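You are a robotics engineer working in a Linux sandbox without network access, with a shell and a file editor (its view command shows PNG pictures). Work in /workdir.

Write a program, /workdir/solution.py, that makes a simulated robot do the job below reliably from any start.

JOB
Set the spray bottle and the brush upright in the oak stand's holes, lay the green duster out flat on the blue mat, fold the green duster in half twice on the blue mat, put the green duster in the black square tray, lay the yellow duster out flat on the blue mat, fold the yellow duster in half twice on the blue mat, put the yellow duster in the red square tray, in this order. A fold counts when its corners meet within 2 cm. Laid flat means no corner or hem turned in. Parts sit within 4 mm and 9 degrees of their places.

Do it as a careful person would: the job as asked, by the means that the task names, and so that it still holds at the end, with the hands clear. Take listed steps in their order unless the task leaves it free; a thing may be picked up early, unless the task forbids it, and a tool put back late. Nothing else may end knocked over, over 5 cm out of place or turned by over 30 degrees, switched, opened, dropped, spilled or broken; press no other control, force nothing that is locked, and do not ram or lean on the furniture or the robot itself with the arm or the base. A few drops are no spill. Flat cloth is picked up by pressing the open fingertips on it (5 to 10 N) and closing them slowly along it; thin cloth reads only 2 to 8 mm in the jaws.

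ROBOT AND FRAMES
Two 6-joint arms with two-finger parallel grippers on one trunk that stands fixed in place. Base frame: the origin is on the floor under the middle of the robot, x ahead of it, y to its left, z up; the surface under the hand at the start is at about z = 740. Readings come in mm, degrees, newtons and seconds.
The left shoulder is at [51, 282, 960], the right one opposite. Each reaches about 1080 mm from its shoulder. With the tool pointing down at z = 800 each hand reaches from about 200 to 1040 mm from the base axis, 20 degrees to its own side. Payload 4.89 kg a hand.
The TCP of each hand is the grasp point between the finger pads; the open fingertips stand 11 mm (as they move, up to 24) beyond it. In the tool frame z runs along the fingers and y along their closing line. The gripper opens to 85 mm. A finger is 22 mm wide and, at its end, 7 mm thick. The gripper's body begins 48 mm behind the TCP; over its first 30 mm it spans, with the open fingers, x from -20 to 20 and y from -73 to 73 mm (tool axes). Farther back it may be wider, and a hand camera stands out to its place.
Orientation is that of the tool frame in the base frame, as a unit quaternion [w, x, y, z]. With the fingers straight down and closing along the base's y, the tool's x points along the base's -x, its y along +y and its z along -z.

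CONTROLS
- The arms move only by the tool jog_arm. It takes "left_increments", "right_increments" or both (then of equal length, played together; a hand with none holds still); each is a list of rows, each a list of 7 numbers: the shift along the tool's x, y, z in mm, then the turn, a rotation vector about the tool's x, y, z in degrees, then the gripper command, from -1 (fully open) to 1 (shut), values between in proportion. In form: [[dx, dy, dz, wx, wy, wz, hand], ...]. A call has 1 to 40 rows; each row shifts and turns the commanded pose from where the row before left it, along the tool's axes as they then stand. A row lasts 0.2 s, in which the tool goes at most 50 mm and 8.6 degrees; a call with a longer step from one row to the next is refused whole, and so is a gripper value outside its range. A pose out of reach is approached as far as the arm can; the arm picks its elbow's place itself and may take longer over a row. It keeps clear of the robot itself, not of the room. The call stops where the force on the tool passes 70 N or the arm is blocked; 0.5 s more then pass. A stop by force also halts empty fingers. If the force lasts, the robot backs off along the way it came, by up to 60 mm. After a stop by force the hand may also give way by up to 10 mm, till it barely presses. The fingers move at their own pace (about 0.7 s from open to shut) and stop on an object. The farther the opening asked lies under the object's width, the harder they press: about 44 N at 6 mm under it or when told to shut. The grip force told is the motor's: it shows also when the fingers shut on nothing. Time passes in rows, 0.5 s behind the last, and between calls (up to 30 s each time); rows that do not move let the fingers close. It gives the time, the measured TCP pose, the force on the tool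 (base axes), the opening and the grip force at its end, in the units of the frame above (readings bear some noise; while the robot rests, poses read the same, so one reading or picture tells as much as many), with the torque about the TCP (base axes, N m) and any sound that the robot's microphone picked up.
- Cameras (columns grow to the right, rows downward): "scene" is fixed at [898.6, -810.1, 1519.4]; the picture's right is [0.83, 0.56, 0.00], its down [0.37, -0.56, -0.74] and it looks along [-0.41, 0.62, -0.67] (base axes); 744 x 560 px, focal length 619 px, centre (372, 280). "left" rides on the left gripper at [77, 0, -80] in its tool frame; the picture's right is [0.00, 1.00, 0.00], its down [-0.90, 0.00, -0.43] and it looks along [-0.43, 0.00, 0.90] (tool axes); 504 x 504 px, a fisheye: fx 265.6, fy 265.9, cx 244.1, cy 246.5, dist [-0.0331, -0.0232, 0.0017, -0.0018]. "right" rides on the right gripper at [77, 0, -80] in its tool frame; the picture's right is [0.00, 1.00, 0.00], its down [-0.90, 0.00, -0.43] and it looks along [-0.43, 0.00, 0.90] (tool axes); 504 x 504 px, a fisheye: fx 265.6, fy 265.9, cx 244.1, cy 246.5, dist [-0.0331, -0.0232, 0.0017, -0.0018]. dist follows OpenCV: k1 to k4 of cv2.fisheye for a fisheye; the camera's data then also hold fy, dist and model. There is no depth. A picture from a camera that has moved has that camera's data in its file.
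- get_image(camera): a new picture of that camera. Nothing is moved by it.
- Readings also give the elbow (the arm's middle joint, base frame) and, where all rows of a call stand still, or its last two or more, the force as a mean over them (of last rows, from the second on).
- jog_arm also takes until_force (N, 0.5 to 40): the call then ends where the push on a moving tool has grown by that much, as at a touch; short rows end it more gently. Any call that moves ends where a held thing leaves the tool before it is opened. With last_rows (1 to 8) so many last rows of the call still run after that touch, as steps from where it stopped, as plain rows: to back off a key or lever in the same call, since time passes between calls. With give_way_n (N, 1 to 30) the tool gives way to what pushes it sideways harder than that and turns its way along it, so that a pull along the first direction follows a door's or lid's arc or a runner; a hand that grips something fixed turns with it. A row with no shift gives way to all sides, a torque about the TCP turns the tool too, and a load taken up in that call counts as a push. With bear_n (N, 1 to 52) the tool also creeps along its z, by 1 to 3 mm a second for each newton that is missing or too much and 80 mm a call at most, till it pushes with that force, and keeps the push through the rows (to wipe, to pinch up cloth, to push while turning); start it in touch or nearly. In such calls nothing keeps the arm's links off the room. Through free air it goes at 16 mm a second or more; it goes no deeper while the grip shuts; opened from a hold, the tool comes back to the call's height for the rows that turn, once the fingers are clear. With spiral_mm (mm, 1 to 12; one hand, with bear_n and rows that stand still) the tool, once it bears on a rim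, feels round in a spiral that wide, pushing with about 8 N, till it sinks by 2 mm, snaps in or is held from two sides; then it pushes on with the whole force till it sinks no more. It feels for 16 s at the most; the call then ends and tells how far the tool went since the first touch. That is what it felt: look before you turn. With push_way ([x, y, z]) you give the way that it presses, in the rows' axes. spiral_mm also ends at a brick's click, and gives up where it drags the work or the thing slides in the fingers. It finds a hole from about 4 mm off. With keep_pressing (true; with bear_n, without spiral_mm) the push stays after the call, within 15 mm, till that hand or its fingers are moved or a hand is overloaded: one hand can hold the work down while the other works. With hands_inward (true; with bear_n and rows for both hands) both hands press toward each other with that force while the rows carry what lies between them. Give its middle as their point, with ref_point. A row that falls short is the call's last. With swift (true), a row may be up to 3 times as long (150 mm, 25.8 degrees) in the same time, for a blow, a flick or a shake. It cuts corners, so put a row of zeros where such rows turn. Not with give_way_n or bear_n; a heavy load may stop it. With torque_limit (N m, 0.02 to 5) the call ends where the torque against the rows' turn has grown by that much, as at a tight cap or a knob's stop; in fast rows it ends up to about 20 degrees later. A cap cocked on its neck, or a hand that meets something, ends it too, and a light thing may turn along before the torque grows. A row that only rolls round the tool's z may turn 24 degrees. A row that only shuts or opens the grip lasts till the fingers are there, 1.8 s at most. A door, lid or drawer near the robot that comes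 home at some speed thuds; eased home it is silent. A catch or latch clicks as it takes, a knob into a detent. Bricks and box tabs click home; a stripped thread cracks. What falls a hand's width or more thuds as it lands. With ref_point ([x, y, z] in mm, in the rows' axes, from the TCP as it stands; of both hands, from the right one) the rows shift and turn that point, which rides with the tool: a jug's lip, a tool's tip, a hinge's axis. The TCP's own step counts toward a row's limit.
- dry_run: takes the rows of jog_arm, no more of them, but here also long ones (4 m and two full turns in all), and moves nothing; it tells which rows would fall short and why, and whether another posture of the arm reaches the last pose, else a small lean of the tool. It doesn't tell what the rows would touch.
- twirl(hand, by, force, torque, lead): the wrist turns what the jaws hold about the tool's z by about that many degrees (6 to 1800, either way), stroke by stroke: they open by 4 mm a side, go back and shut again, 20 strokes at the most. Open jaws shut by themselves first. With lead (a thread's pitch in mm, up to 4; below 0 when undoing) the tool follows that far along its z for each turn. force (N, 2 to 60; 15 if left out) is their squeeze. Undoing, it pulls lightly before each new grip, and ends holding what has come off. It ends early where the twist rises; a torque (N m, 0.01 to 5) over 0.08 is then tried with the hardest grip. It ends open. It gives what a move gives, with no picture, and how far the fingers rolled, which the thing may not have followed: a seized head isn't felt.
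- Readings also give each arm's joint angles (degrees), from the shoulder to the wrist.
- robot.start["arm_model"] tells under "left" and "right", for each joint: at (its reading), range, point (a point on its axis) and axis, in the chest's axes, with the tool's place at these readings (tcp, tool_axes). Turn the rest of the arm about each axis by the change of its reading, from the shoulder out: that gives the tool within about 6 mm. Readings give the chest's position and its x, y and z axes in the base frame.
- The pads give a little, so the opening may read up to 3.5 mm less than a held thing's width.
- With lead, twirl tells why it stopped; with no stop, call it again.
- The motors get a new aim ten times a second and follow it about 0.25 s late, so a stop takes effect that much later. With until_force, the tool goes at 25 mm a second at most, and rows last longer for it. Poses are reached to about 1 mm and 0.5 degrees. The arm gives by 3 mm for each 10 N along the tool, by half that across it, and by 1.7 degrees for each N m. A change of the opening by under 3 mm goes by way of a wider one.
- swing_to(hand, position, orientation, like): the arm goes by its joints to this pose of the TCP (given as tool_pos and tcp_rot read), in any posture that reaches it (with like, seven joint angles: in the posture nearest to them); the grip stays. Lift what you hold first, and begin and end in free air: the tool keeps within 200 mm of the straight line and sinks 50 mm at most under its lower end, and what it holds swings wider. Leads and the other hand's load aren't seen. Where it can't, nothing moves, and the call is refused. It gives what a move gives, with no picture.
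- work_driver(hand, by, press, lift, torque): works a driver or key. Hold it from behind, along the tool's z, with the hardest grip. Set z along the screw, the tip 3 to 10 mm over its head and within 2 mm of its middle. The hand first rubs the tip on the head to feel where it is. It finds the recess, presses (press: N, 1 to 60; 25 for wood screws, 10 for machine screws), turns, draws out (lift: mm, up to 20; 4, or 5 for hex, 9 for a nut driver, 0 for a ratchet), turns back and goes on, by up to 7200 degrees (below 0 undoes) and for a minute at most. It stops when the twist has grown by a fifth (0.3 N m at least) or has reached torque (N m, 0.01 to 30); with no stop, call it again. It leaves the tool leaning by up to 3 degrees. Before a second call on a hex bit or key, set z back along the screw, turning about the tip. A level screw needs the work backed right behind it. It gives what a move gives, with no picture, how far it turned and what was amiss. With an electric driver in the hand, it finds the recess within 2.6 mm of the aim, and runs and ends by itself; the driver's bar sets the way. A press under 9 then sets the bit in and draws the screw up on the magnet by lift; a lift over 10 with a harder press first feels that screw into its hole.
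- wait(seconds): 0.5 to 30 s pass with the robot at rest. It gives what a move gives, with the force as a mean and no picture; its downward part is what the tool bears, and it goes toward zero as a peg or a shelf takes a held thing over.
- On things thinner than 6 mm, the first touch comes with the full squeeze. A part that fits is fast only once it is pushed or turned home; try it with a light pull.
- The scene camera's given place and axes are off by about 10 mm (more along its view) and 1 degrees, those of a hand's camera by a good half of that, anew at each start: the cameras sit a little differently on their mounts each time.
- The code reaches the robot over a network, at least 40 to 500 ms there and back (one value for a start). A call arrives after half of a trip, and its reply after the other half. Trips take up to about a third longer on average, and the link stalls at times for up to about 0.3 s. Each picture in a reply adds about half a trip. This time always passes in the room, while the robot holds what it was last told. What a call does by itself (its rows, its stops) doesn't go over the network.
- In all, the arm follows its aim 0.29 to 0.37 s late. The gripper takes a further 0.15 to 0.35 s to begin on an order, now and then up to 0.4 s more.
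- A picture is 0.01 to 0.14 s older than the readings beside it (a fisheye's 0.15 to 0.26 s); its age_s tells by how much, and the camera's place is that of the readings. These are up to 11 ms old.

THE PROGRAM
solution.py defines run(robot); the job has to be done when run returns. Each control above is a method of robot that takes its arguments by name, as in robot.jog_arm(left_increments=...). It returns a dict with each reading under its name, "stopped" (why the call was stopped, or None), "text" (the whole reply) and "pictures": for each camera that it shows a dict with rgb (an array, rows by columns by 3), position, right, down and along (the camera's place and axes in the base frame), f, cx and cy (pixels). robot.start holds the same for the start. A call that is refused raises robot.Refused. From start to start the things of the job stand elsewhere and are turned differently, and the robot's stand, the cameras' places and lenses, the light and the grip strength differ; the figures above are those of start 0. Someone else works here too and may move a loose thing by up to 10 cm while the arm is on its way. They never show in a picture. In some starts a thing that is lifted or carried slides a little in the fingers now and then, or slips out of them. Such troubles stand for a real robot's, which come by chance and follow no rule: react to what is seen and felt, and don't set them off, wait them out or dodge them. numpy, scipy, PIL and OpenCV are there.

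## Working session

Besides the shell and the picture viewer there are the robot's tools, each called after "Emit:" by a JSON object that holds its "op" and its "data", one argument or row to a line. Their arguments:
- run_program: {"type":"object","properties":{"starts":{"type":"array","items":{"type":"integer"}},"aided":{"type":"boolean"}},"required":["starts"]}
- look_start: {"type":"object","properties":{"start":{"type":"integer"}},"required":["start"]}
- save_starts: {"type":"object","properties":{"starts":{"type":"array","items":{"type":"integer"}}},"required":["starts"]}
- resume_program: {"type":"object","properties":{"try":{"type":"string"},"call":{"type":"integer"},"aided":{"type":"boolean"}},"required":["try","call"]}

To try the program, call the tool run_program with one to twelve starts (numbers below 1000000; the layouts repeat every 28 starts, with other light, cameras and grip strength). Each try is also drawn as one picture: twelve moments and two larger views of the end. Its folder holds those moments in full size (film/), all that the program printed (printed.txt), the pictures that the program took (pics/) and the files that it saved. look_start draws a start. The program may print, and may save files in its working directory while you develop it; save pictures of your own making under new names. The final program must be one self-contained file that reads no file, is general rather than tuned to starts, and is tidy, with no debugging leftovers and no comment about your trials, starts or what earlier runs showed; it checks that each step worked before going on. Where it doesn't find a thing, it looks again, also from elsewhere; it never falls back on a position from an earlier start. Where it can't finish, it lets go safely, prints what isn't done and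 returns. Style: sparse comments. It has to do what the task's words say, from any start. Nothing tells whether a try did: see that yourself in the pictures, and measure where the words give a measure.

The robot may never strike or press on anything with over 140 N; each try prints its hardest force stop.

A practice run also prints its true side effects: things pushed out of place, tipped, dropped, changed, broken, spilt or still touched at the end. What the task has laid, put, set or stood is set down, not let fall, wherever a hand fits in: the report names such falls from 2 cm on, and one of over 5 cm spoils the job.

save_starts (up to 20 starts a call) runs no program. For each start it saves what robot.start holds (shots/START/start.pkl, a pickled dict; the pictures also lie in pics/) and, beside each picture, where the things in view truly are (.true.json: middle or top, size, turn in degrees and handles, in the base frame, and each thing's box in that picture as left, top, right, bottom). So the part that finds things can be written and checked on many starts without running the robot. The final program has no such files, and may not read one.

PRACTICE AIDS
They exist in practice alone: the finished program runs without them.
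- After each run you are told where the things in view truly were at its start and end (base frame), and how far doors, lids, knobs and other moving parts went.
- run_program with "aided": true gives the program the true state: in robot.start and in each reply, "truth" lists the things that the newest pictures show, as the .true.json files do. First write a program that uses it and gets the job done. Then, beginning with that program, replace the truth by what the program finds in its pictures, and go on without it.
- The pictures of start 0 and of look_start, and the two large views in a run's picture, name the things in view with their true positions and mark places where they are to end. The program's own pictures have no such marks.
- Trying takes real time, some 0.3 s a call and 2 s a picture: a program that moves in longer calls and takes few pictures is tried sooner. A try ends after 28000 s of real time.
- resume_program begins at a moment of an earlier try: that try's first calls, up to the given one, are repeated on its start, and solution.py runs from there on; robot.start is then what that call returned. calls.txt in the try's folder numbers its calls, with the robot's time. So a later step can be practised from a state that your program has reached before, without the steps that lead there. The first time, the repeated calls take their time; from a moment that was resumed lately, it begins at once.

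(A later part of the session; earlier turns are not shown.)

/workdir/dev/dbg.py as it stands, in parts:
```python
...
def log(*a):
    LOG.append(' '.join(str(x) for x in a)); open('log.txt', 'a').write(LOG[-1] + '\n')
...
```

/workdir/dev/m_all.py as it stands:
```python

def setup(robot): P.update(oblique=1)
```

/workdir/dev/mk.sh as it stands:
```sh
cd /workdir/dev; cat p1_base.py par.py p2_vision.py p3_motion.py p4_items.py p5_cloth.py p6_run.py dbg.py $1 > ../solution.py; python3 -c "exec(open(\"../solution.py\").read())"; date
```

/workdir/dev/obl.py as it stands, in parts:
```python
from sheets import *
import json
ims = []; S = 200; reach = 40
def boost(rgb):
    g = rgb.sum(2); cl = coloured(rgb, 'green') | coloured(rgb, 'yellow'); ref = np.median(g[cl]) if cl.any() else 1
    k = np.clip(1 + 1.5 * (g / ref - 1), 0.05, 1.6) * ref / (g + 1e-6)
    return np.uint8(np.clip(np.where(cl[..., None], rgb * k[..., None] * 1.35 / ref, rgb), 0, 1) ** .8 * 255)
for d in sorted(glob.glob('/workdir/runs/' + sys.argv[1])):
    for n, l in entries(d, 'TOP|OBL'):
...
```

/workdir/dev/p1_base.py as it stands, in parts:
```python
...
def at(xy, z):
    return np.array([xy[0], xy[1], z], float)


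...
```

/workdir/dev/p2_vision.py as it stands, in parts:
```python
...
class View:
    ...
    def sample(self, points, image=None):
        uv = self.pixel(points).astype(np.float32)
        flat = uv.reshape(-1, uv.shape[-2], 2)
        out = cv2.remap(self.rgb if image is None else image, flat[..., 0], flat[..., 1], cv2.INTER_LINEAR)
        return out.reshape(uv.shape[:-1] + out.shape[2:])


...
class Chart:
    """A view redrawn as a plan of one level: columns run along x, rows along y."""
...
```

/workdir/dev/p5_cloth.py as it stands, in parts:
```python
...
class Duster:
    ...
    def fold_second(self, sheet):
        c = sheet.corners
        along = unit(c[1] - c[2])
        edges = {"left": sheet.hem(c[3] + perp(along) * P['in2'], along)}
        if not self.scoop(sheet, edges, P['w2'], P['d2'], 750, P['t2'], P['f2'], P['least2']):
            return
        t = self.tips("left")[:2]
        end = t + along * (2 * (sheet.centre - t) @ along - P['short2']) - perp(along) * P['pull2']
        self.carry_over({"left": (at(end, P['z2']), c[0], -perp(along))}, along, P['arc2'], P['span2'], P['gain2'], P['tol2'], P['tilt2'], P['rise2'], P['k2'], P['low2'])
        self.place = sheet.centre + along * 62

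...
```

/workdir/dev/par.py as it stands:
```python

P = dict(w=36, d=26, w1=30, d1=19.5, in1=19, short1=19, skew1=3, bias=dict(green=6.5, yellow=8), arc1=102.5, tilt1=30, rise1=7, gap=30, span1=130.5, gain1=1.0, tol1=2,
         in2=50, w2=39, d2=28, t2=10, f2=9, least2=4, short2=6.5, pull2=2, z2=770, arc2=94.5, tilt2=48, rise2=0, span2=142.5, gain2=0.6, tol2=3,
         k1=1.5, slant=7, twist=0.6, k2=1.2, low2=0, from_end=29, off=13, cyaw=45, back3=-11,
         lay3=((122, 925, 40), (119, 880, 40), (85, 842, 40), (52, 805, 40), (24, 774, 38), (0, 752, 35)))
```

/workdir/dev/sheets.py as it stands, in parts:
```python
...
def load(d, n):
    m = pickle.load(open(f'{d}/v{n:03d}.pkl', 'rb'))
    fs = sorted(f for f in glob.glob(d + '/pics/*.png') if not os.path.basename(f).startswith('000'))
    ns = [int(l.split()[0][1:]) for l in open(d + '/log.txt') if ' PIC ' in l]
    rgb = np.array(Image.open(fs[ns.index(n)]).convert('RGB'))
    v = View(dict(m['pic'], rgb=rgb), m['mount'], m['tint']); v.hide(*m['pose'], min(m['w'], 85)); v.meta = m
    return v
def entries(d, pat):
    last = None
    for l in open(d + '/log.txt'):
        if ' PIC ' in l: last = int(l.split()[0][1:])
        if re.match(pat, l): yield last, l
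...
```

View /workdir/v/m.png

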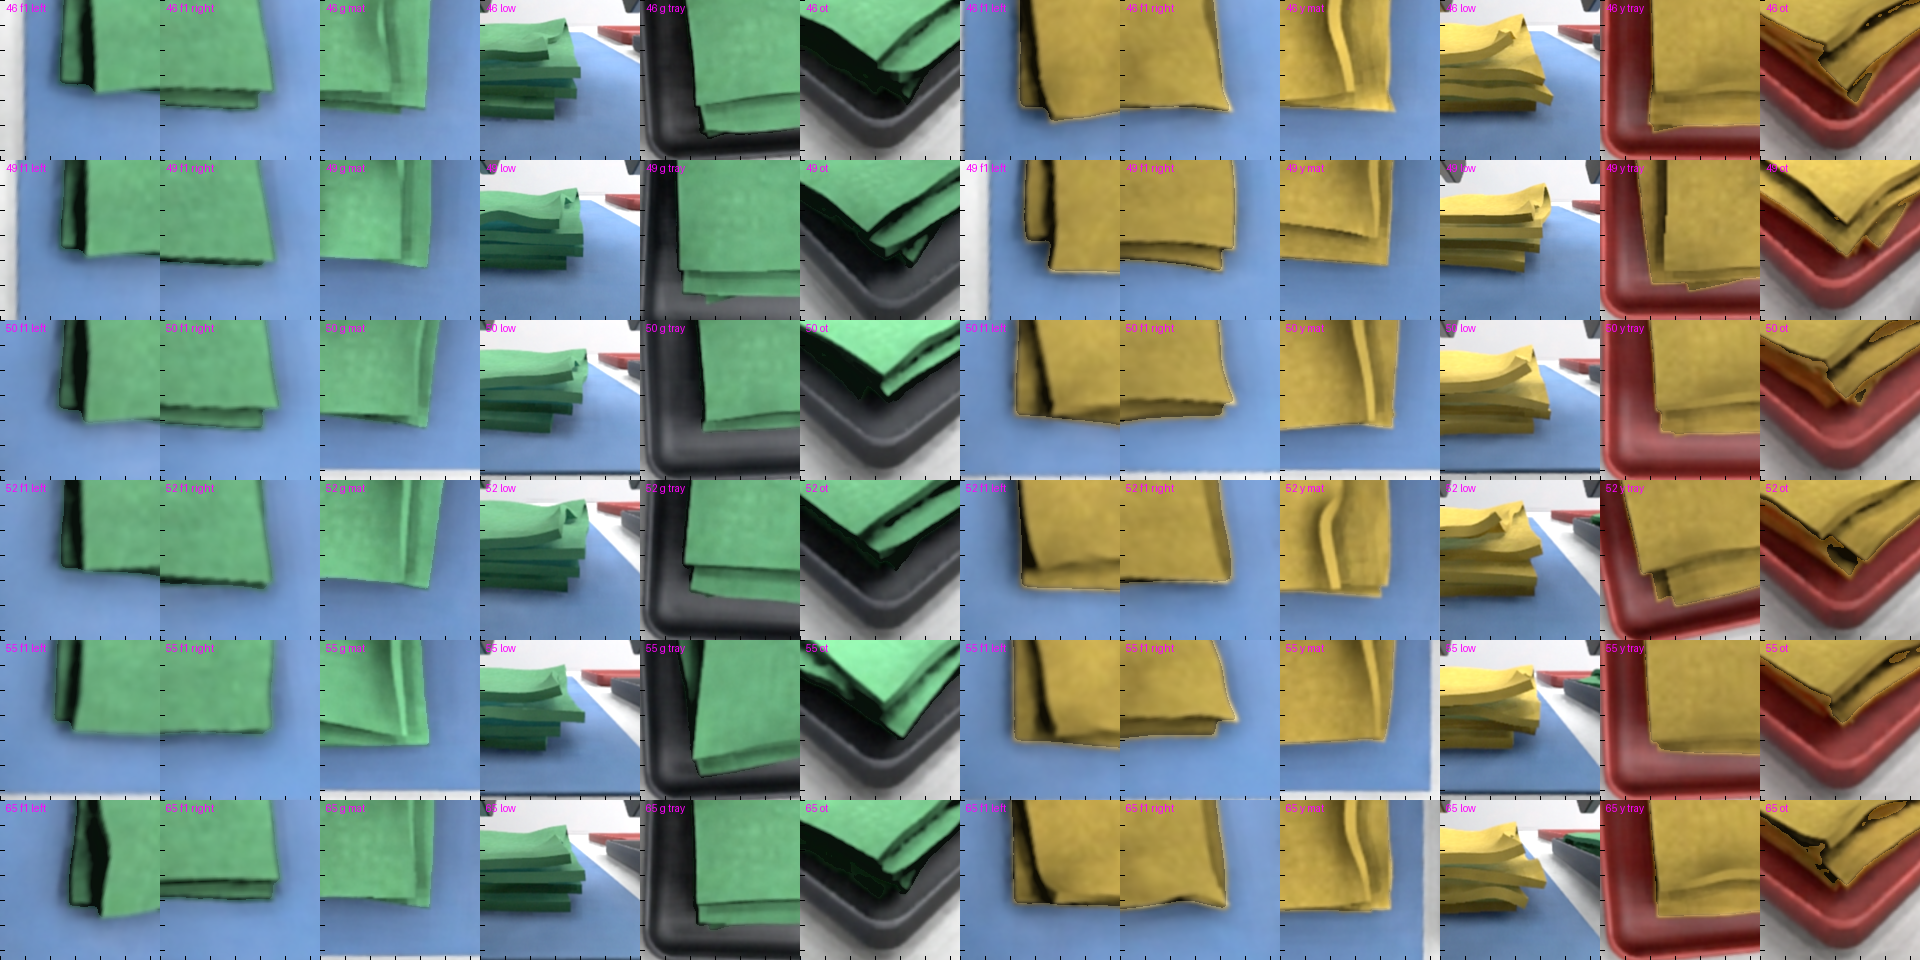

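```bash
cd /workdir/runs/049_start55; grep -n 'BLOCKED' log.txt; awk '/BLOCKED/{f=NR} {a[NR]=$0} END{for(i=f-22;i<f+50;i++) print substr(a[i],1,190)}' log.txt
```

```text
38:BLOCKED stopped in row 4 (right hand): the held thing left the tool; the commanded pose is now the measured one
#16 PIC right look_from:523<__init__:559
FRONT [545. 545. 545. 545. 546. 545. 545.] [575.5 -74. ]
#17 t=34.4 look_from:522<survey:578<find:685<seat:826  | r [729.4, -335.0, 1050.7] F[0.4, 0.3, -0.6] w85.2  
#18 PIC right look_from:523<survey:578<find:685<seat:826
#19 t=37.5 look_from:522<pick:712<seat:827  | r [701.3, -392.6, 905.5] F[0.1, 0.6, 0.1] w85.2  
#20 PIC right look_from:523<pick:712<seat:827
#21 t=39.4 pick:721<seat:827  | r [645.5, -393.1, 875.7] F[-0.7, -0.3, -0.2] w54.4  
#22 PIC right pick:722<seat:827
#23 t=43.1 pick:726<seat:827 {'until_force': 5} | r [645.2, -392.3, 805.7] F[-0.3, 0.9, -0.4] w54.4  
#24 t=44.1 settle:510<pick:728<seat:827  | r [647.6, -394.1, 806.1] F[0.8, -0.7, 0.3] w54.4  
#25 t=45.2 settle:510<pick:728<seat:827  | r [647.5, -392.6, 806.2] F[0.5, -0.2, 0.7] w54.4  
#26 t=46.3 settle:510<pick:728<seat:827  | r [647.7, -394.1, 806.0] F[-0.2, -0.8, -0.2] w54.4  
#27 t=47.5 settle:510<pick:728<seat:827  | r [647.0, -393.4, 805.9] F[-0.5, 0.0, 0.4] w54.4  
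#28 t=50.0 pick:729<seat:827  | r [647.0, -393.4, 806.0] F[0.1, -0.9, -0.7] w32.0  
#29 PIC right __init__:623<insert:786<seat:829
#30 t=54.5 carry:770<insert:789<seat:829  | r [646.7, -393.6, 831.2] F[-0.5, -0.2, -1.1] w32.0  
#31 PIC right check:635<carry:774<insert:789<seat:829
HOLD 0.0 1.0 32.0
#32 t=56.2 carry:770<insert:789<seat:829  | r [691.8, -398.7, 831.5] F[0.0, 0.3, -0.2] w32.0  
#33 PIC right check:635<carry:774<insert:789<seat:829
HOLD 0.0 1.0 32.0
#34 t=58.5 carry:770<insert:789<seat:829  | r [735.5, -403.7, 831.0] F[0.9, -0.2, 0.1] w0.0 stopped in row 4 (right hand): the held thing left the tool; the commanded pose is now the 
BLOCKED stopped in row 4 (right hand): the held thing left the tool; the commanded pose is now the measured one
#35 t=59.8 carry:773<insert:789<seat:829  | r [735.6, -403.7, 831.1] F[0.0, -0.2, 0.5] w0.0  
#36 PIC right check:635<carry:774<insert:789<seat:829
HOLD 7.0 0.67 0.0
#37 t=62.4 seat:830  | r [735.6, -403.7, 831.1] F[-0.5, 0.4, -0.1] w46.7  
#38 t=63.5 rise:528<seat:831  | r [736.7, -403.8, 889.2] F[0.8, 0.3, -0.5] w46.7  
#39 t=64.8 seat:832  | r [736.6, -403.6, 889.6] F[0.4, -0.4, 0.2] w85.1  
#40 t=66.5 look_from:522<seated:816<seat:833  | r [848.2, -412.4, 908.5] F[-0.5, 0.8, 0.1] w85.1  
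#41 PIC right look_from:523<seated:816<seat:833
#42 t=68.5 look_from:522<seated:816<seat:833  | r [942.6, -369.7, 906.7] F[-0.4, -0.1, 0.2] w85.1  
#43 PIC right look_from:523<seated:816<seat:833
#44 t=71.2 look_from:522<survey:578<find:685<seat:826  | r [732.3, -337.2, 1050.5] F[0.8, 0.2, 0.8] w85.1  
#45 PIC right look_from:523<survey:578<find:685<seat:826
#46 t=74.2 look_from:522<pick:712<seat:827  | r [765.9, -407.0, 903.7] F[-0.1, 0.5, 0.1] w85.1  
#47 PIC right look_from:523<pick:712<seat:827
#48 t=76.1 pick:721<seat:827  | r [709.4, -407.3, 875.1] F[-1.0, 0.3, -0.5] w54.4  
#49 PIC right pick:722<seat:827
#50 t=79.8 pick:726<seat:827 {'until_force': 5} | r [710.2, -406.1, 806.1] F[0.5, 0.3, 0.3] w54.4  
#51 t=80.9 settle:510<pick:728<seat:827  | r [709.5, -405.3, 806.3] F[0.6, 1.0, -0.3] w54.4  
#52 t=83.0 pick:729<seat:827  | r [709.4, -405.2, 806.5] F[0.0, 0.1, 0.2] w32.1  
#53 PIC right __init__:623<insert:786<seat:829
#54 t=87.9 carry:770<insert:789<seat:829  | r [710.0, -405.8, 831.0] F[-0.5, 0.2, -0.3] w32.1  
#55 PIC right check:635<carry:774<insert:789<seat:829
HOLD 0.0 1.0 32.1
#56 t=89.5 carry:770<insert:789<seat:829  | r [744.4, -406.1, 830.9] F[-0.4, -0.9, -1.2] w32.1  
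#57 PIC right check:635<carry:774<insert:789<seat:829
HOLD 0.0 1.0 32.1
#58 t=91.1 carry:770<insert:789<seat:829  | r [778.8, -408.1, 830.5] F[0.2, 1.0, -1.5] w32.1  
#59 PIC right check:635<carry:774<insert:789<seat:829
HOLD 0.0 0.99 32.1
#60 t=92.8 carry:770<insert:789<seat:829  | r [778.9, -408.1, 849.6] F[0.2, 0.1, -0.8] w32.1  
#61 PIC right check:635<carry:774<insert:789<seat:829
HOLD 0.0 0.99 32.1
#62 t=94.4 carry:770<insert:789<seat:829  | r [807.0, -398.1, 849.2] F[0.3, 0.2, 0.0] w32.1  
#63 PIC right check:635<carry:774<insert:789<seat:829
HOLD 0.0 0.99 32.1
#64 t=96.2 carry:770<insert:789<seat:829  | r [835.1, -387.2, 849.5] F[0.5, -0.5, -0.8] w32.1  
#65 PIC right check:635<carry:774<insert:789<seat:829
HOLD 0.0 1.0 32.1
#66 t=97.7 settle:510<insert:798<seat:829  | r [836.7, -386.8, 849.1] F[0.1, -0.7, 0.0] w32.1  
#67 t=98.8 settle:510<insert:798<seat:829  | r [835.3, -387.1, 850.0] F[1.0, -0.1, -1.5] w32.1  
#68 t=101.3 insert:799<seat:829 {'until_force': 5} | r [834.9, -386.9, 814.5] F[0.4, 0.3, 0.1] w32.1 stopped in row 9 (right hand): the force on the tool changed by as much as was asked; the
#69 PIC right check:635<insert:800<seat:829
HOLD 0.0 1.0 32.1
#70 t=103.3 seat:830  | r [834.9, -386.9, 814.6] F[-0.6, -0.4, 1.3] w46.9  
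#71 t=104.4 rise:528<seat:831  | r [835.4, -387.3, 889.2] F[0.7, -0.7, 0.5] w46.9  
#72 t=105.8 seat:832  | r [835.4, -387.2, 888.8] F[0.1, 0.7, -0.5] w85.0  
#73 t=107.2 look_from:522<seated:816<seat:833  | r [847.4, -411.8, 908.8] F[-1.7, 0.2, -1.2] w85.0  
#74 PIC right look_from:523<seated:816<seat:833
#75 t=109.7 look_from:522<survey:578<find:685<seat:826  | r [732.4, -336.5, 1051.2] F[0.9, -0.6, 0.4] w85.0  
```

View /workdir/runs/049_start55/film.png

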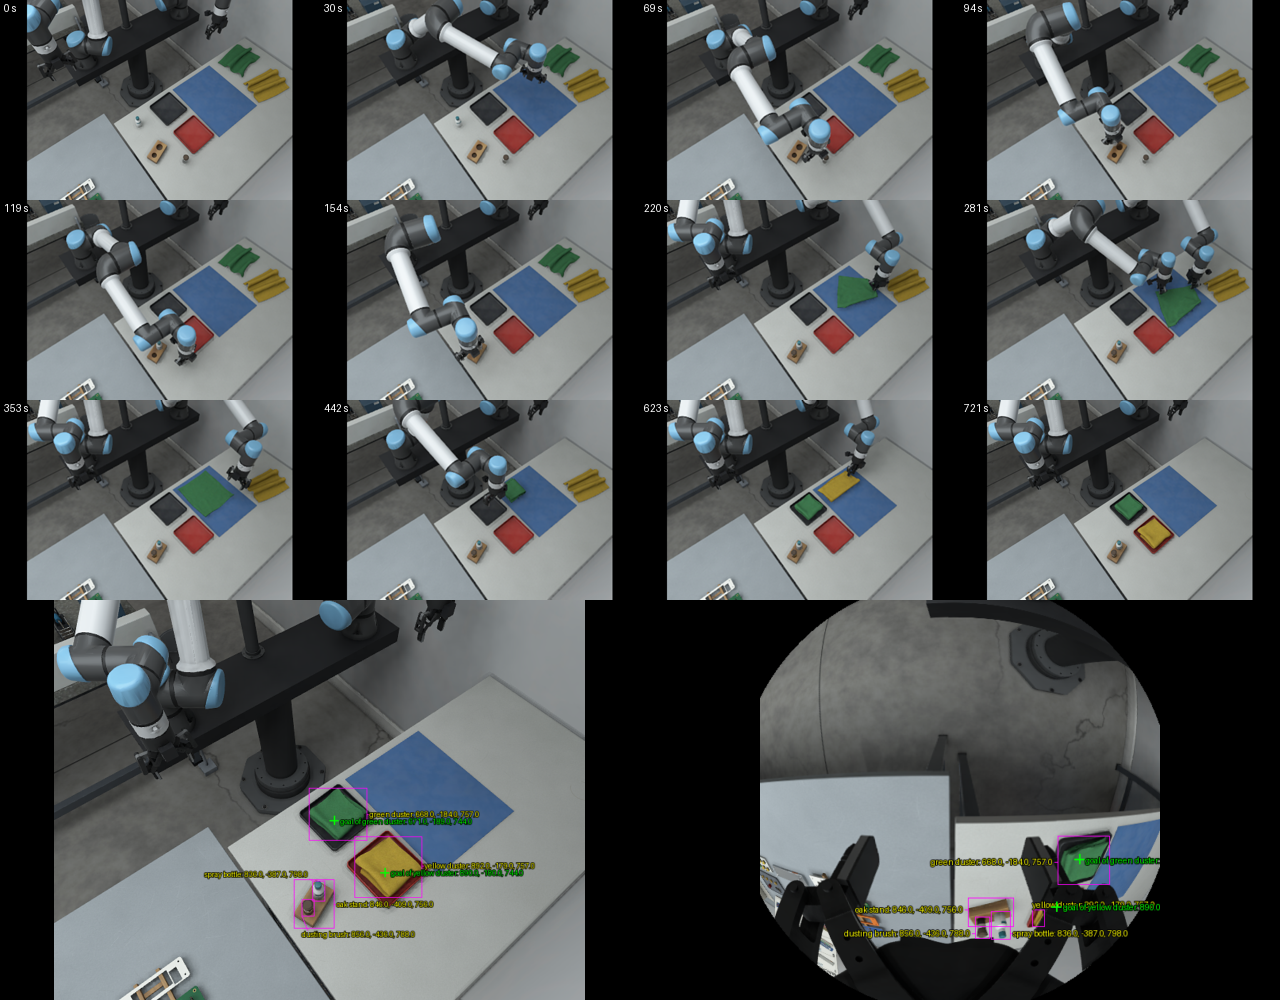

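```bash
cd /workdir/dev; cat > lw.py <<'E'
from sheets import *
import json
exec(open('obl.py').read().split('for d in')[0].split('import json')[1])
S=240; ims={'g':[],'y':[]}
for pat in sys.argv[1:]:
  for d in sorted(glob.glob('/workdir/runs/' + pat),key=lambda d:int(d.split('start')[1])):
    L=open(d+'/log.txt').read().split('\n'); miss=[]; m=None
    for l in L:
        if l.startswith('CREASE'): m=l
        if l.startswith('LOW'): miss.append(m)
    tops=[(n,l) for n,l in entries(d,'TOP|LOW') if 'mat' in l]
    for k in range(len(tops)//2):
        (n0,l0),(n,l)=tops[2*k:2*k+2]
        v=load(d,n); c=np.array(json.loads(l[l.index('[['):]))[0]
        m=np.linspace(-30,30,S); g=v.sample(at(c+[0,8],756)+m[None,:,None]*[0,-1,0]+m[40:200,None,None]*[0,0,-1]); a=np.uint8((g/np.percentile(g,97)).clip(0,1)**0.7*255)
        b=boost(Chart(load(d,n0),c+[10,8],30,760,60/S).rgb[:S,:S]).transpose(1,0,2)[::-1,::-1][80:220]
        im=Image.fromarray(np.vstack([a,b])); D=ImageDraw.Draw(im)
        for i in range(0,S,20): D.line((i,156,i,164),fill='black')
        D.text((4,2),d.split('/')[-1]+' '+miss[k][7:],fill=(255,0,0)); ims[l[4]].append(im)
A=ims['g']+ims['y']; K=8 if len(A)>24 else 6
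W=Image.new('RGB',(S*K,300*(-(-len(A)//K))))
for i,im in enumerate(A): W.paste(im,(i%K*S,i//K*300))
W.save('/workdir/v/m.png')
E
python3 lw.py '048*' '049*'
```

```text
(no output)
```

View /workdir/v/m.png

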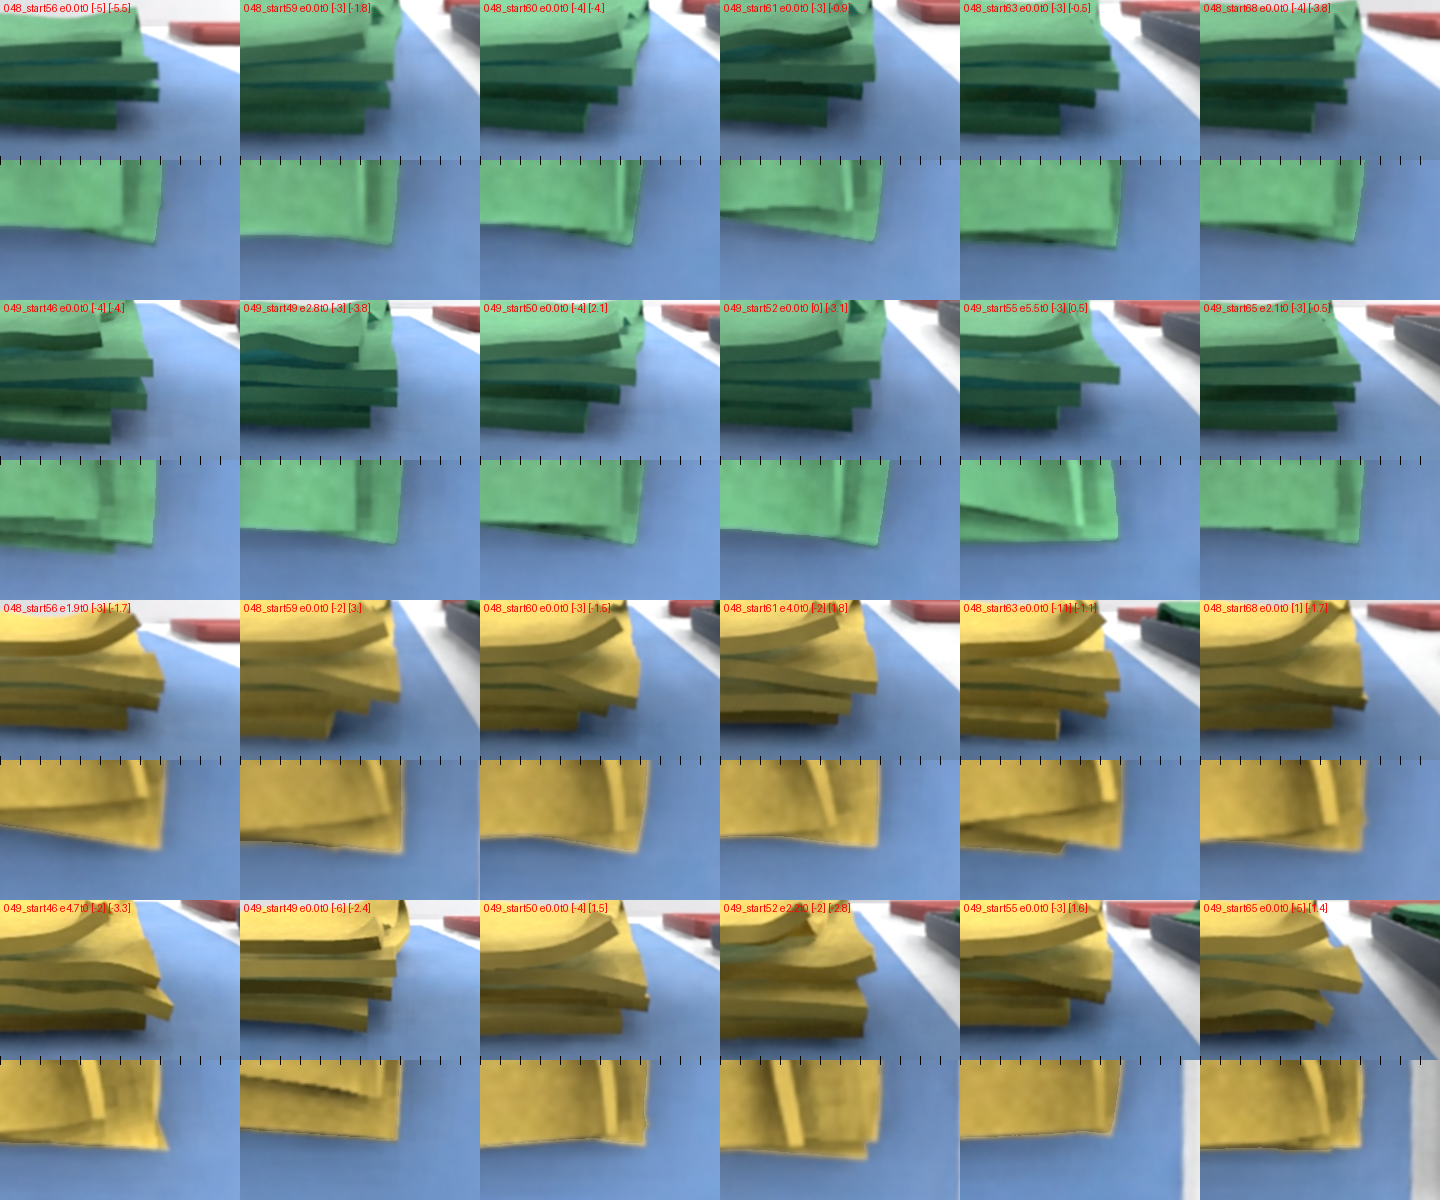

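```bash
cd /workdir/runs; for r in 040 041 042 043 044 045 046 047 048 049; do echo -n "$r: "; cat $r*/log.txt 2>/dev/null | grep -c '^LOW'; done; for d in 047* 048* 049*; do echo $d $(grep -E 'NOTE fold1 y' -A60 $d/log.txt | grep -E 'PINCH|CREASE|HEM' | head -5 | tr '\n' ' '); done; for d in 047* 048* 049*; do echo $d $(grep -E 'NOTE fold1 g' -A60 $d/log.txt | grep -E 'PINCH|CREASE|HEM' | head -5 | tr '\n' ' '); done; cat /workdir/dev/m_x.py
```

```text
040: 0
041: 0
042: 0
043: 0
044: 0
045: 0
046: 0
047: 0
048: 12
049: 12
047_start56 HEM left -1.0 PINCH [6.5] CREASE e0.0t0 [-3] [1.6] PINCH [12.9]
047_start57 HEM left -2.9 PINCH [6.9] CREASE e0.0t0 [-3] [5.7] CREASE e3.4t0 [-3] [0.6] PINCH [11.9]
047_start59 HEM left -1.8 PINCH [6.9] CREASE e0.0t0 [-3] [3.6] CREASE e2.1t0 [-3] [2.2] PINCH [14.7]
047_start61 HEM left 0.9 PINCH [8.8] CREASE e0.0t0 [-4] [1.8] PINCH [14.0]
047_start68 HEM left -3.0 PINCH [8.5] CREASE e0.0t0 [-8] [-3.3] PINCH [10.9]
047_start73 HEM left -0.1 PINCH [7.3] CREASE e0.0t0 [-3] [6.7] CREASE e4.0t0 [-2] [-1.4] PINCH [12.8]
048_start56 HEM left -2.0 PINCH [6.8] CREASE e0.0t0 [-4] [3.1] CREASE e1.9t0 [-3] [-1.7] PINCH [11.4]
048_start59 HEM left -3.0 PINCH [7.2] CREASE e0.0t0 [-2] [3.] PINCH [12.3]
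048_start60 HEM left -1.0 PINCH [8.1] CREASE e0.0t0 [-3] [-1.5] PINCH [12.2]
048_start61 HEM left -0.9 PINCH [7.7] CREASE e0.0t0 [-3] [6.7] CREASE e4.0t0 [-2] [1.8] PINCH [11.6]
048_start63 HEM left -2.1 PINCH [7.4] CREASE e0.0t0 [-11] [-1.1] PINCH [11.9]
048_start68 HEM left -0.9 PINCH [8.4] CREASE e0.0t0 [1] [-1.7] PINCH [11.9]
049_start46 HEM left -1.1 PINCH [7.3] CREASE e0.0t0 [-1] [7.8] CREASE e4.7t0 [-2] [-3.3] PINCH [12.2]
049_start49 HEM left -2.2 PINCH [8.3] CREASE e0.0t0 [-6] [-2.4] PINCH [11.1]
049_start50 HEM left -2.0 PINCH [7.7] CREASE e0.0t0 [-4] [1.5] PINCH [12.5]
049_start52 HEM left 0.9 PINCH [9.5] CREASE e0.0t0 [-3] [3.6] CREASE e2.2t0 [-2] [-2.8] PINCH [13.6]
049_start55 HEM left -1.0 PINCH [7.7] CREASE e0.0t0 [-3] [1.6] PINCH [11.0]
049_start65 HEM left -0.6 PINCH [7.4] CREASE e0.0t0 [-5] [1.4] PINCH [13.1]
047_start56 HEM left -2.1 PINCH [6.5] CREASE e0.0t0 [-4] [2.7] PINCH [10.8]
047_start57 HEM left -2.7 PINCH [8.3] CREASE e0.0t0 [-1] [-5.1] PINCH [12.3]
047_start59 HEM left -2.8 PINCH [6.5] CREASE e0.0t0 [-5] [2.6] PINCH [12.4]
047_start61 HEM left -2.0 PINCH [6.8] CREASE e0.0t0 [-6] [2.5] PINCH [12.1]
047_start68 HEM left -2.0 PINCH [8.4] CREASE e0.0t0 [-3] [-7.3] PINCH [12.2]
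047_start73 HEM left -3.0 PINCH [6.7] CREASE e0.0t0 [-4] [3.5] CREASE e2.1t0 [-3] [0.] PINCH [11.6]
048_start56 HEM left -3.0 PINCH [6.7] CREASE e0.0t0 [-5] [-5.5] PINCH [11.0]
048_start59 HEM left -3.0 PINCH [8.3] CREASE e0.0t0 [-3] [-1.8] PINCH [11.8]
048_start60 HEM left -2.0 PINCH [7.4] CREASE e0.0t0 [-4] [-4.] PINCH [11.8]
048_start61 HEM left -1.5 PINCH [7.2] CREASE e0.0t0 [-3] [-0.9] PINCH [11.8]
048_start63 HEM left -2.0 PINCH [7.9] CREASE e0.0t0 [-3] [-0.5] PINCH [14.0]
048_start68 HEM left -2.0 PINCH [7.4] CREASE e0.0t0 [-4] [-3.8] PINCH [11.9]
049_start46 HEM left -2.5 PINCH [7.6] CREASE e0.0t0 [-4] [-4.] PINCH [13.0]
049_start49 HEM left -2.0 PINCH [7.3] CREASE e0.0t0 [-4] [4.7] CREASE e2.8t0 [-3] [-3.8] PINCH [12.2]
049_start50 HEM left -2.0 PINCH [7.8] CREASE e0.0t0 [-4] [2.1] PINCH [11.3]
049_start52 HEM left 0.0 PINCH [8.1] CREASE e0.0t0 [0] [-3.1] PINCH [11.9]
049_start55 HEM left -2.0 PINCH [8.5] CREASE e0.0t0 [-1] [6.1] CREASE e3.7t0 [-4] [4.5] CREASE e5.5t0 [-3] [0.5]
049_start65 HEM left -2.0 PINCH [7.6] CREASE e0.0t0 [-3] [3.5] CREASE e2.1t0 [-3] [-0.5] PINCH [12.0]

def setup(robot): P.update(oblique=1, skip=1)
```

```bash
cd /workdir/dev; python3 - <<'E'
s=open('par.py').read()
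s=s.replace("span2=142.5, gain2=0.6","span2=dict(green=144, yellow=141), gain2=0.4")
open('par.py','w').write(s)
s=open('p5_cloth.py').read()
s=s.replace("P['span2'],","P['span2'][self.colour],")
open('p5_cloth.py','w').write(s)
E
sh mk.sh m_all.py
```

```text
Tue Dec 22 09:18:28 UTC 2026
```

Emit:
{"op": "run_program", "data": {
  "starts": [58,62,64,66,67,69,70,71,72,75]
}}

```text
start 58: the program ran to its end; ended at 643 s after 315 calls; force stops 0; side effects: none; picture: runs/050_start58/film.png
truly, at the start (base frame, mm): oak stand middle [738.0, -509.0, 756.0], turned -30.0 degrees; spray bottle middle [567.0, -556.0, 790.0], turned 78.0 degrees; dusting brush middle [579.0, -487.0, 780.0], turned 69.0 degrees; green duster middle [570.0, 314.0, 751.0]; blue mat top [685.0, -5.0, 742.0], turned -90.0 degrees; duster tray black top [553.0, -294.0, 744.0], turned -85.0 degrees; yellow duster middle [833.0, 340.0, 753.0]; duster tray red top [792.0, -311.0, 744.0], turned -116.0 degrees
truly, at the end (base frame, mm): oak stand middle [738.0, -509.0, 756.0], turned -30.0 degrees; spray bottle middle [717.0, -496.0, 798.0], turned 136.0 degrees; dusting brush middle [764.0, -523.0, 788.0], turned 59.0 degrees; green duster middle [551.0, -285.0, 757.0]; blue mat top [685.0, -5.0, 742.0], turned -90.0 degrees; duster tray black top [553.0, -294.0, 744.0], turned -85.0 degrees; yellow duster middle [796.0, -311.0, 757.0]; duster tray red top [792.0, -311.0, 744.0], turned -116.0 degrees; square tray middle [553.0, -294.0, 750.0], turned -85.0 degrees

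start 62: the program ran to its end; ended at 680 s after 371 calls; force stops 0; side effects: none; picture: runs/050_start62/film.png
truly, at the start (base frame, mm): oak stand middle [776.0, -469.0, 756.0], turned 163.0 degrees; spray bottle middle [504.0, -462.0, 790.0], turned 164.0 degrees; dusting brush middle [564.0, -474.0, 780.0], turned -70.0 degrees; green duster middle [582.0, 394.0, 751.0]; blue mat top [685.0, 45.0, 742.0], turned -90.0 degrees; duster tray black top [573.0, -279.0, 744.0], turned -89.0 degrees; yellow duster middle [832.0, 382.0, 753.0]; duster tray red top [779.0, -281.0, 744.0], turned -81.0 degrees; square tray middle [573.0, -279.0, 750.0], turned -89.0 degrees; square tray middle [779.0, -281.0, 750.0], turned -81.0 degrees
truly, at the end (base frame, mm): oak stand middle [776.0, -469.0, 756.0], turned 163.0 degrees; spray bottle middle [800.0, -475.0, 798.0], turned 165.0 degrees; dusting brush middle [750.0, -462.0, 788.0], turned -79.0 degrees; green duster middle [572.0, -274.0, 757.0]; blue mat top [685.0, 45.0, 742.0], turned -90.0 degrees; duster tray black top [573.0, -279.0, 744.0], turned -89.0 degrees; yellow duster middle [777.0, -276.0, 757.0]; duster tray red top [779.0, -281.0, 744.0], turned -81.0 degrees; square tray middle [573.0, -279.0, 750.0], turned -89.0 degrees

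start 64: the program ran to its end; ended at 652 s after 368 calls; force stops 0; side effects: none; picture: runs/050_start64/film.png
truly, at the start (base frame, mm): oak stand middle [759.0, -470.0, 756.0], turned -37.0 degrees; spray bottle middle [498.0, -432.0, 790.0], turned -48.0 degrees; dusting brush middle [576.0, -466.0, 780.0], turned -79.0 degrees; green duster middle [562.0, 382.0, 751.0]; blue mat top [685.0, 45.0, 742.0], turned -90.0 degrees; duster tray black top [561.0, -276.0, 744.0], turned -94.0 degrees; yellow duster middle [854.0, 414.0, 753.0]; duster tray red top [778.0, -283.0, 744.0], turned -74.0 degrees; square tray middle [561.0, -276.0, 750.0], turned -94.0 degrees; square tray middle [778.0, -283.0, 750.0], turned -74.0 degrees
truly, at the end (base frame, mm): oak stand middle [758.0, -470.0, 756.0], turned -36.0 degrees; spray bottle middle [737.0, -456.0, 798.0], turned -50.0 degrees; dusting brush middle [781.0, -486.0, 788.0], turned -99.0 degrees; green duster middle [559.0, -270.0, 756.0]; blue mat top [685.0, 45.0, 742.0], turned -90.0 degrees; duster tray black top [561.0, -276.0, 744.0], turned -94.0 degrees; yellow duster middle [776.0, -277.0, 757.0]; duster tray red top [778.0, -283.0, 744.0], turned -74.0 degrees; square tray middle [561.0, -276.0, 750.0], turned -94.0 degrees

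start 66: the program ran to its end; ended at 666 s after 314 calls; force stops 0; side effects: none; picture: runs/050_start66/film.png
truly, at the start (base frame, mm): oak stand middle [687.0, -433.0, 756.0], turned -69.0 degrees; spray bottle middle [936.0, -482.0, 790.0], turned -53.0 degrees; dusting brush middle [867.0, -495.0, 780.0], turned 107.0 degrees; green duster middle [659.0, 361.0, 751.0]; blue mat top [785.0, 45.0, 742.0], turned -90.0 degrees; duster tray black top [654.0, -237.0, 744.0], turned -93.0 degrees; yellow duster middle [937.0, 402.0, 753.0]; duster tray red top [863.0, -284.0, 744.0], turned -78.0 degrees; square tray middle [654.0, -237.0, 750.0], turned -93.0 degrees
truly, at the end (base frame, mm): oak stand middle [687.0, -433.0, 756.0], turned -69.0 degrees; spray bottle middle [678.0, -410.0, 798.0], turned -48.0 degrees; dusting brush middle [696.0, -460.0, 788.0], turned 48.0 degrees; green duster middle [652.0, -232.0, 757.0]; blue mat top [785.0, 45.0, 742.0], turned -90.0 degrees; duster tray black top [654.0, -237.0, 744.0], turned -93.0 degrees; yellow duster middle [859.0, -279.0, 757.0]; duster tray red top [863.0, -284.0, 744.0], turned -78.0 degrees

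start 67: the program ran to its end; ended at 556 s after 286 calls; force stops 0; side effects: none; picture: runs/050_start67/film.png
truly, at the start (base frame, mm): oak stand middle [729.0, -476.0, 756.0], turned 117.0 degrees; spray bottle middle [560.0, -429.0, 790.0], turned -120.0 degrees; dusting brush middle [627.0, -462.0, 780.0], turned 83.0 degrees; green duster middle [578.0, 353.0, 751.0]; blue mat top [685.0, 45.0, 742.0], turned -90.0 degrees; duster tray black top [586.0, -242.0, 744.0], turned -92.0 degrees; yellow duster middle [827.0, 439.0, 753.0]; duster tray red top [781.0, -253.0, 744.0], turned -86.0 degrees; square tray middle [781.0, -253.0, 750.0], turned -86.0 degrees; square tray middle [586.0, -242.0, 750.0], turned -92.0 degrees
truly, at the end (base frame, mm): oak stand middle [728.0, -477.0, 756.0], turned 118.0 degrees; spray bottle middle [738.0, -498.0, 798.0], turned -125.0 degrees; dusting brush middle [715.0, -453.0, 788.0], turned 35.0 degrees; green duster middle [598.0, -235.0, 757.0]; blue mat top [685.0, 45.0, 742.0], turned -90.0 degrees; duster tray black top [586.0, -242.0, 744.0], turned -92.0 degrees; yellow duster middle [780.0, -253.0, 757.0]; duster tray red top [781.0, -253.0, 744.0], turned -86.0 degrees; square tray middle [586.0, -242.0, 750.0], turned -92.0 degrees

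start 69: the program ran to its end; ended at 724 s after 397 calls; force stops 0; side effects: none; picture: runs/050_start69/film.png
truly, at the start (base frame, mm): oak stand middle [979.0, -520.0, 756.0], turned 66.0 degrees; spray bottle middle [811.0, -515.0, 790.0], turned 94.0 degrees; dusting brush middle [734.0, -461.0, 780.0], turned -69.0 degrees; green duster middle [716.0, 314.0, 751.0]; blue mat top [835.0, -5.0, 742.0], turned -90.0 degrees; duster tray black top [726.0, -300.0, 744.0], turned -95.0 degrees; yellow duster middle [982.0, 350.0, 753.0]; duster tray red top [955.0, -321.0, 744.0], turned -77.0 degrees; square tray middle [726.0, -300.0, 750.0], turned -95.0 degrees; square tray middle [955.0, -321.0, 750.0], turned -77.0 degrees
truly, at the end (base frame, mm): oak stand middle [891.0, -688.0, 756.0], turned 54.0 degrees; spray bottle middle [877.0, -707.0, 798.0], turned 78.0 degrees; dusting brush middle [907.0, -667.0, 788.0], turned -112.0 degrees; green duster middle [728.0, -288.0, 757.0]; blue mat top [835.0, -5.0, 742.0], turned -90.0 degrees; duster tray black top [726.0, -300.0, 744.0], turned -95.0 degrees; yellow duster middle [954.0, -317.0, 757.0]; duster tray red top [955.0, -321.0, 744.0], turned -77.0 degrees

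start 70: the program ran to its end; ended at 801 s after 368 calls; force stops 0; side effects: none; picture: runs/050_start70/film.png
truly, at the start (base frame, mm): oak stand middle [619.0, -449.0, 756.0], turned 133.0 degrees; spray bottle middle [473.0, -461.0, 790.0], turned -116.0 degrees; dusting brush middle [468.0, -389.0, 780.0], turned 56.0 degrees; green duster middle [513.0, 365.0, 751.0]; blue mat top [635.0, 45.0, 742.0], turned -90.0 degrees; duster tray black top [540.0, -229.0, 744.0], turned -90.0 degrees; yellow duster middle [780.0, 429.0, 753.0]; duster tray red top [760.0, -260.0, 744.0], turned -103.0 degrees
truly, at the end (base frame, mm): oak stand middle [619.0, -449.0, 756.0], turned 133.0 degrees; spray bottle middle [635.0, -467.0, 798.0], turned -75.0 degrees; dusting brush middle [599.0, -429.0, 788.0], turned 11.0 degrees; green duster middle [536.0, -223.0, 756.0]; blue mat top [635.0, 45.0, 742.0], turned -90.0 degrees; duster tray black top [540.0, -229.0, 744.0], turned -90.0 degrees; yellow duster middle [755.0, -255.0, 758.0]; duster tray red top [760.0, -260.0, 744.0], turned -103.0 degrees; square tray middle [540.0, -229.0, 750.0], turned -90.0 degrees

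start 71: the program ran to its end; ended at 598 s after 323 calls; force stops 0; side effects: none; picture: runs/050_start71/film.png
truly, at the start (base frame, mm): oak stand middle [844.0, -475.0, 756.0], turned -24.0 degrees; spray bottle middle [530.0, -464.0, 790.0], turned 12.0 degrees; dusting brush middle [616.0, -480.0, 780.0], turned 95.0 degrees; green duster middle [623.0, 338.0, 751.0]; blue mat top [735.0, -5.0, 742.0], turned -90.0 degrees; duster tray black top [617.0, -329.0, 744.0], turned -92.0 degrees; yellow duster middle [896.0, 296.0, 753.0]; duster tray red top [854.0, -306.0, 744.0], turned -96.0 degrees; square tray middle [617.0, -329.0, 750.0], turned -92.0 degrees; square tray middle [854.0, -306.0, 750.0], turned -96.0 degrees
truly, at the end (base frame, mm): oak stand middle [844.0, -475.0, 756.0], turned -24.0 degrees; spray bottle middle [821.0, -465.0, 798.0], turned 14.0 degrees; dusting brush middle [871.0, -486.0, 788.0], turned 86.0 degrees; green duster middle [615.0, -325.0, 757.0]; blue mat top [735.0, -5.0, 742.0], turned -90.0 degrees; duster tray black top [617.0, -329.0, 744.0], turned -92.0 degrees; yellow duster middle [856.0, -303.0, 757.0]; duster tray red top [854.0, -306.0, 744.0], turned -96.0 degrees; square tray middle [617.0, -329.0, 750.0], turned -92.0 degrees

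start 72: the program ran to its end; ended at 556 s after 295 calls; force stops 0; side effects: none; picture: runs/050_start72/film.png
truly, at the start (base frame, mm): oak stand middle [777.0, -433.0, 756.0], turned -39.0 degrees; spray bottle middle [510.0, -463.0, 790.0], turned 140.0 degrees; dusting brush middle [622.0, -493.0, 780.0], turned 128.0 degrees; green duster middle [568.0, 398.0, 751.0]; blue mat top [685.0, 45.0, 742.0], turned -90.0 degrees; duster tray black top [575.0, -248.0, 744.0], turned -81.0 degrees; yellow duster middle [864.0, 416.0, 753.0]; duster tray red top [803.0, -265.0, 744.0], turned -83.0 degrees; square tray middle [575.0, -248.0, 750.0], turned -81.0 degrees; square tray middle [803.0, -265.0, 750.0], turned -83.0 degrees
truly, at the end (base frame, mm): oak stand middle [776.0, -433.0, 756.0], turned -38.0 degrees; spray bottle middle [757.0, -420.0, 798.0], turned 160.0 degrees; dusting brush middle [799.0, -452.0, 788.0], turned 103.0 degrees; green duster middle [572.0, -246.0, 757.0]; blue mat top [685.0, 45.0, 742.0], turned -90.0 degrees; duster tray black top [575.0, -248.0, 744.0], turned -81.0 degrees; yellow duster middle [807.0, -266.0, 757.0]; duster tray red top [803.0, -265.0, 744.0], turned -83.0 degrees; square tray middle [575.0, -248.0, 750.0], turned -81.0 degrees

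start 75: the program ran to its end; ended at 883 s after 378 calls; force stops 0; side effects: none; picture: runs/050_start75/film.png
truly, at the start (base frame, mm): oak stand middle [754.0, -482.0, 756.0], turned -30.0 degrees; spray bottle middle [534.0, -422.0, 790.0], turned 38.0 degrees; dusting brush middle [641.0, -522.0, 780.0], turned -132.0 degrees; green duster middle [520.0, 391.0, 751.0]; blue mat top [635.0, -5.0, 742.0], turned -90.0 degrees; duster tray black top [540.0, -290.0, 744.0], turned -91.0 degrees; yellow duster middle [814.0, 320.0, 753.0]; duster tray red top [812.0, -287.0, 744.0], turned -70.0 degrees; square tray middle [540.0, -290.0, 750.0], turned -91.0 degrees; square tray middle [812.0, -287.0, 750.0], turned -70.0 degrees
truly, at the end (base frame, mm): oak stand middle [754.0, -482.0, 756.0], turned -30.0 degrees; spray bottle middle [734.0, -470.0, 798.0], turned 34.0 degrees; dusting brush middle [778.0, -496.0, 788.0], turned -148.0 degrees; green duster middle [538.0, -282.0, 756.0]; blue mat top [635.0, -5.0, 742.0], turned -90.0 degrees; duster tray black top [540.0, -290.0, 744.0], turned -91.0 degrees; yellow duster middle [819.0, -284.0, 759.0]; square tray middle [540.0, -290.0, 750.0], turned -91.0 degrees
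```

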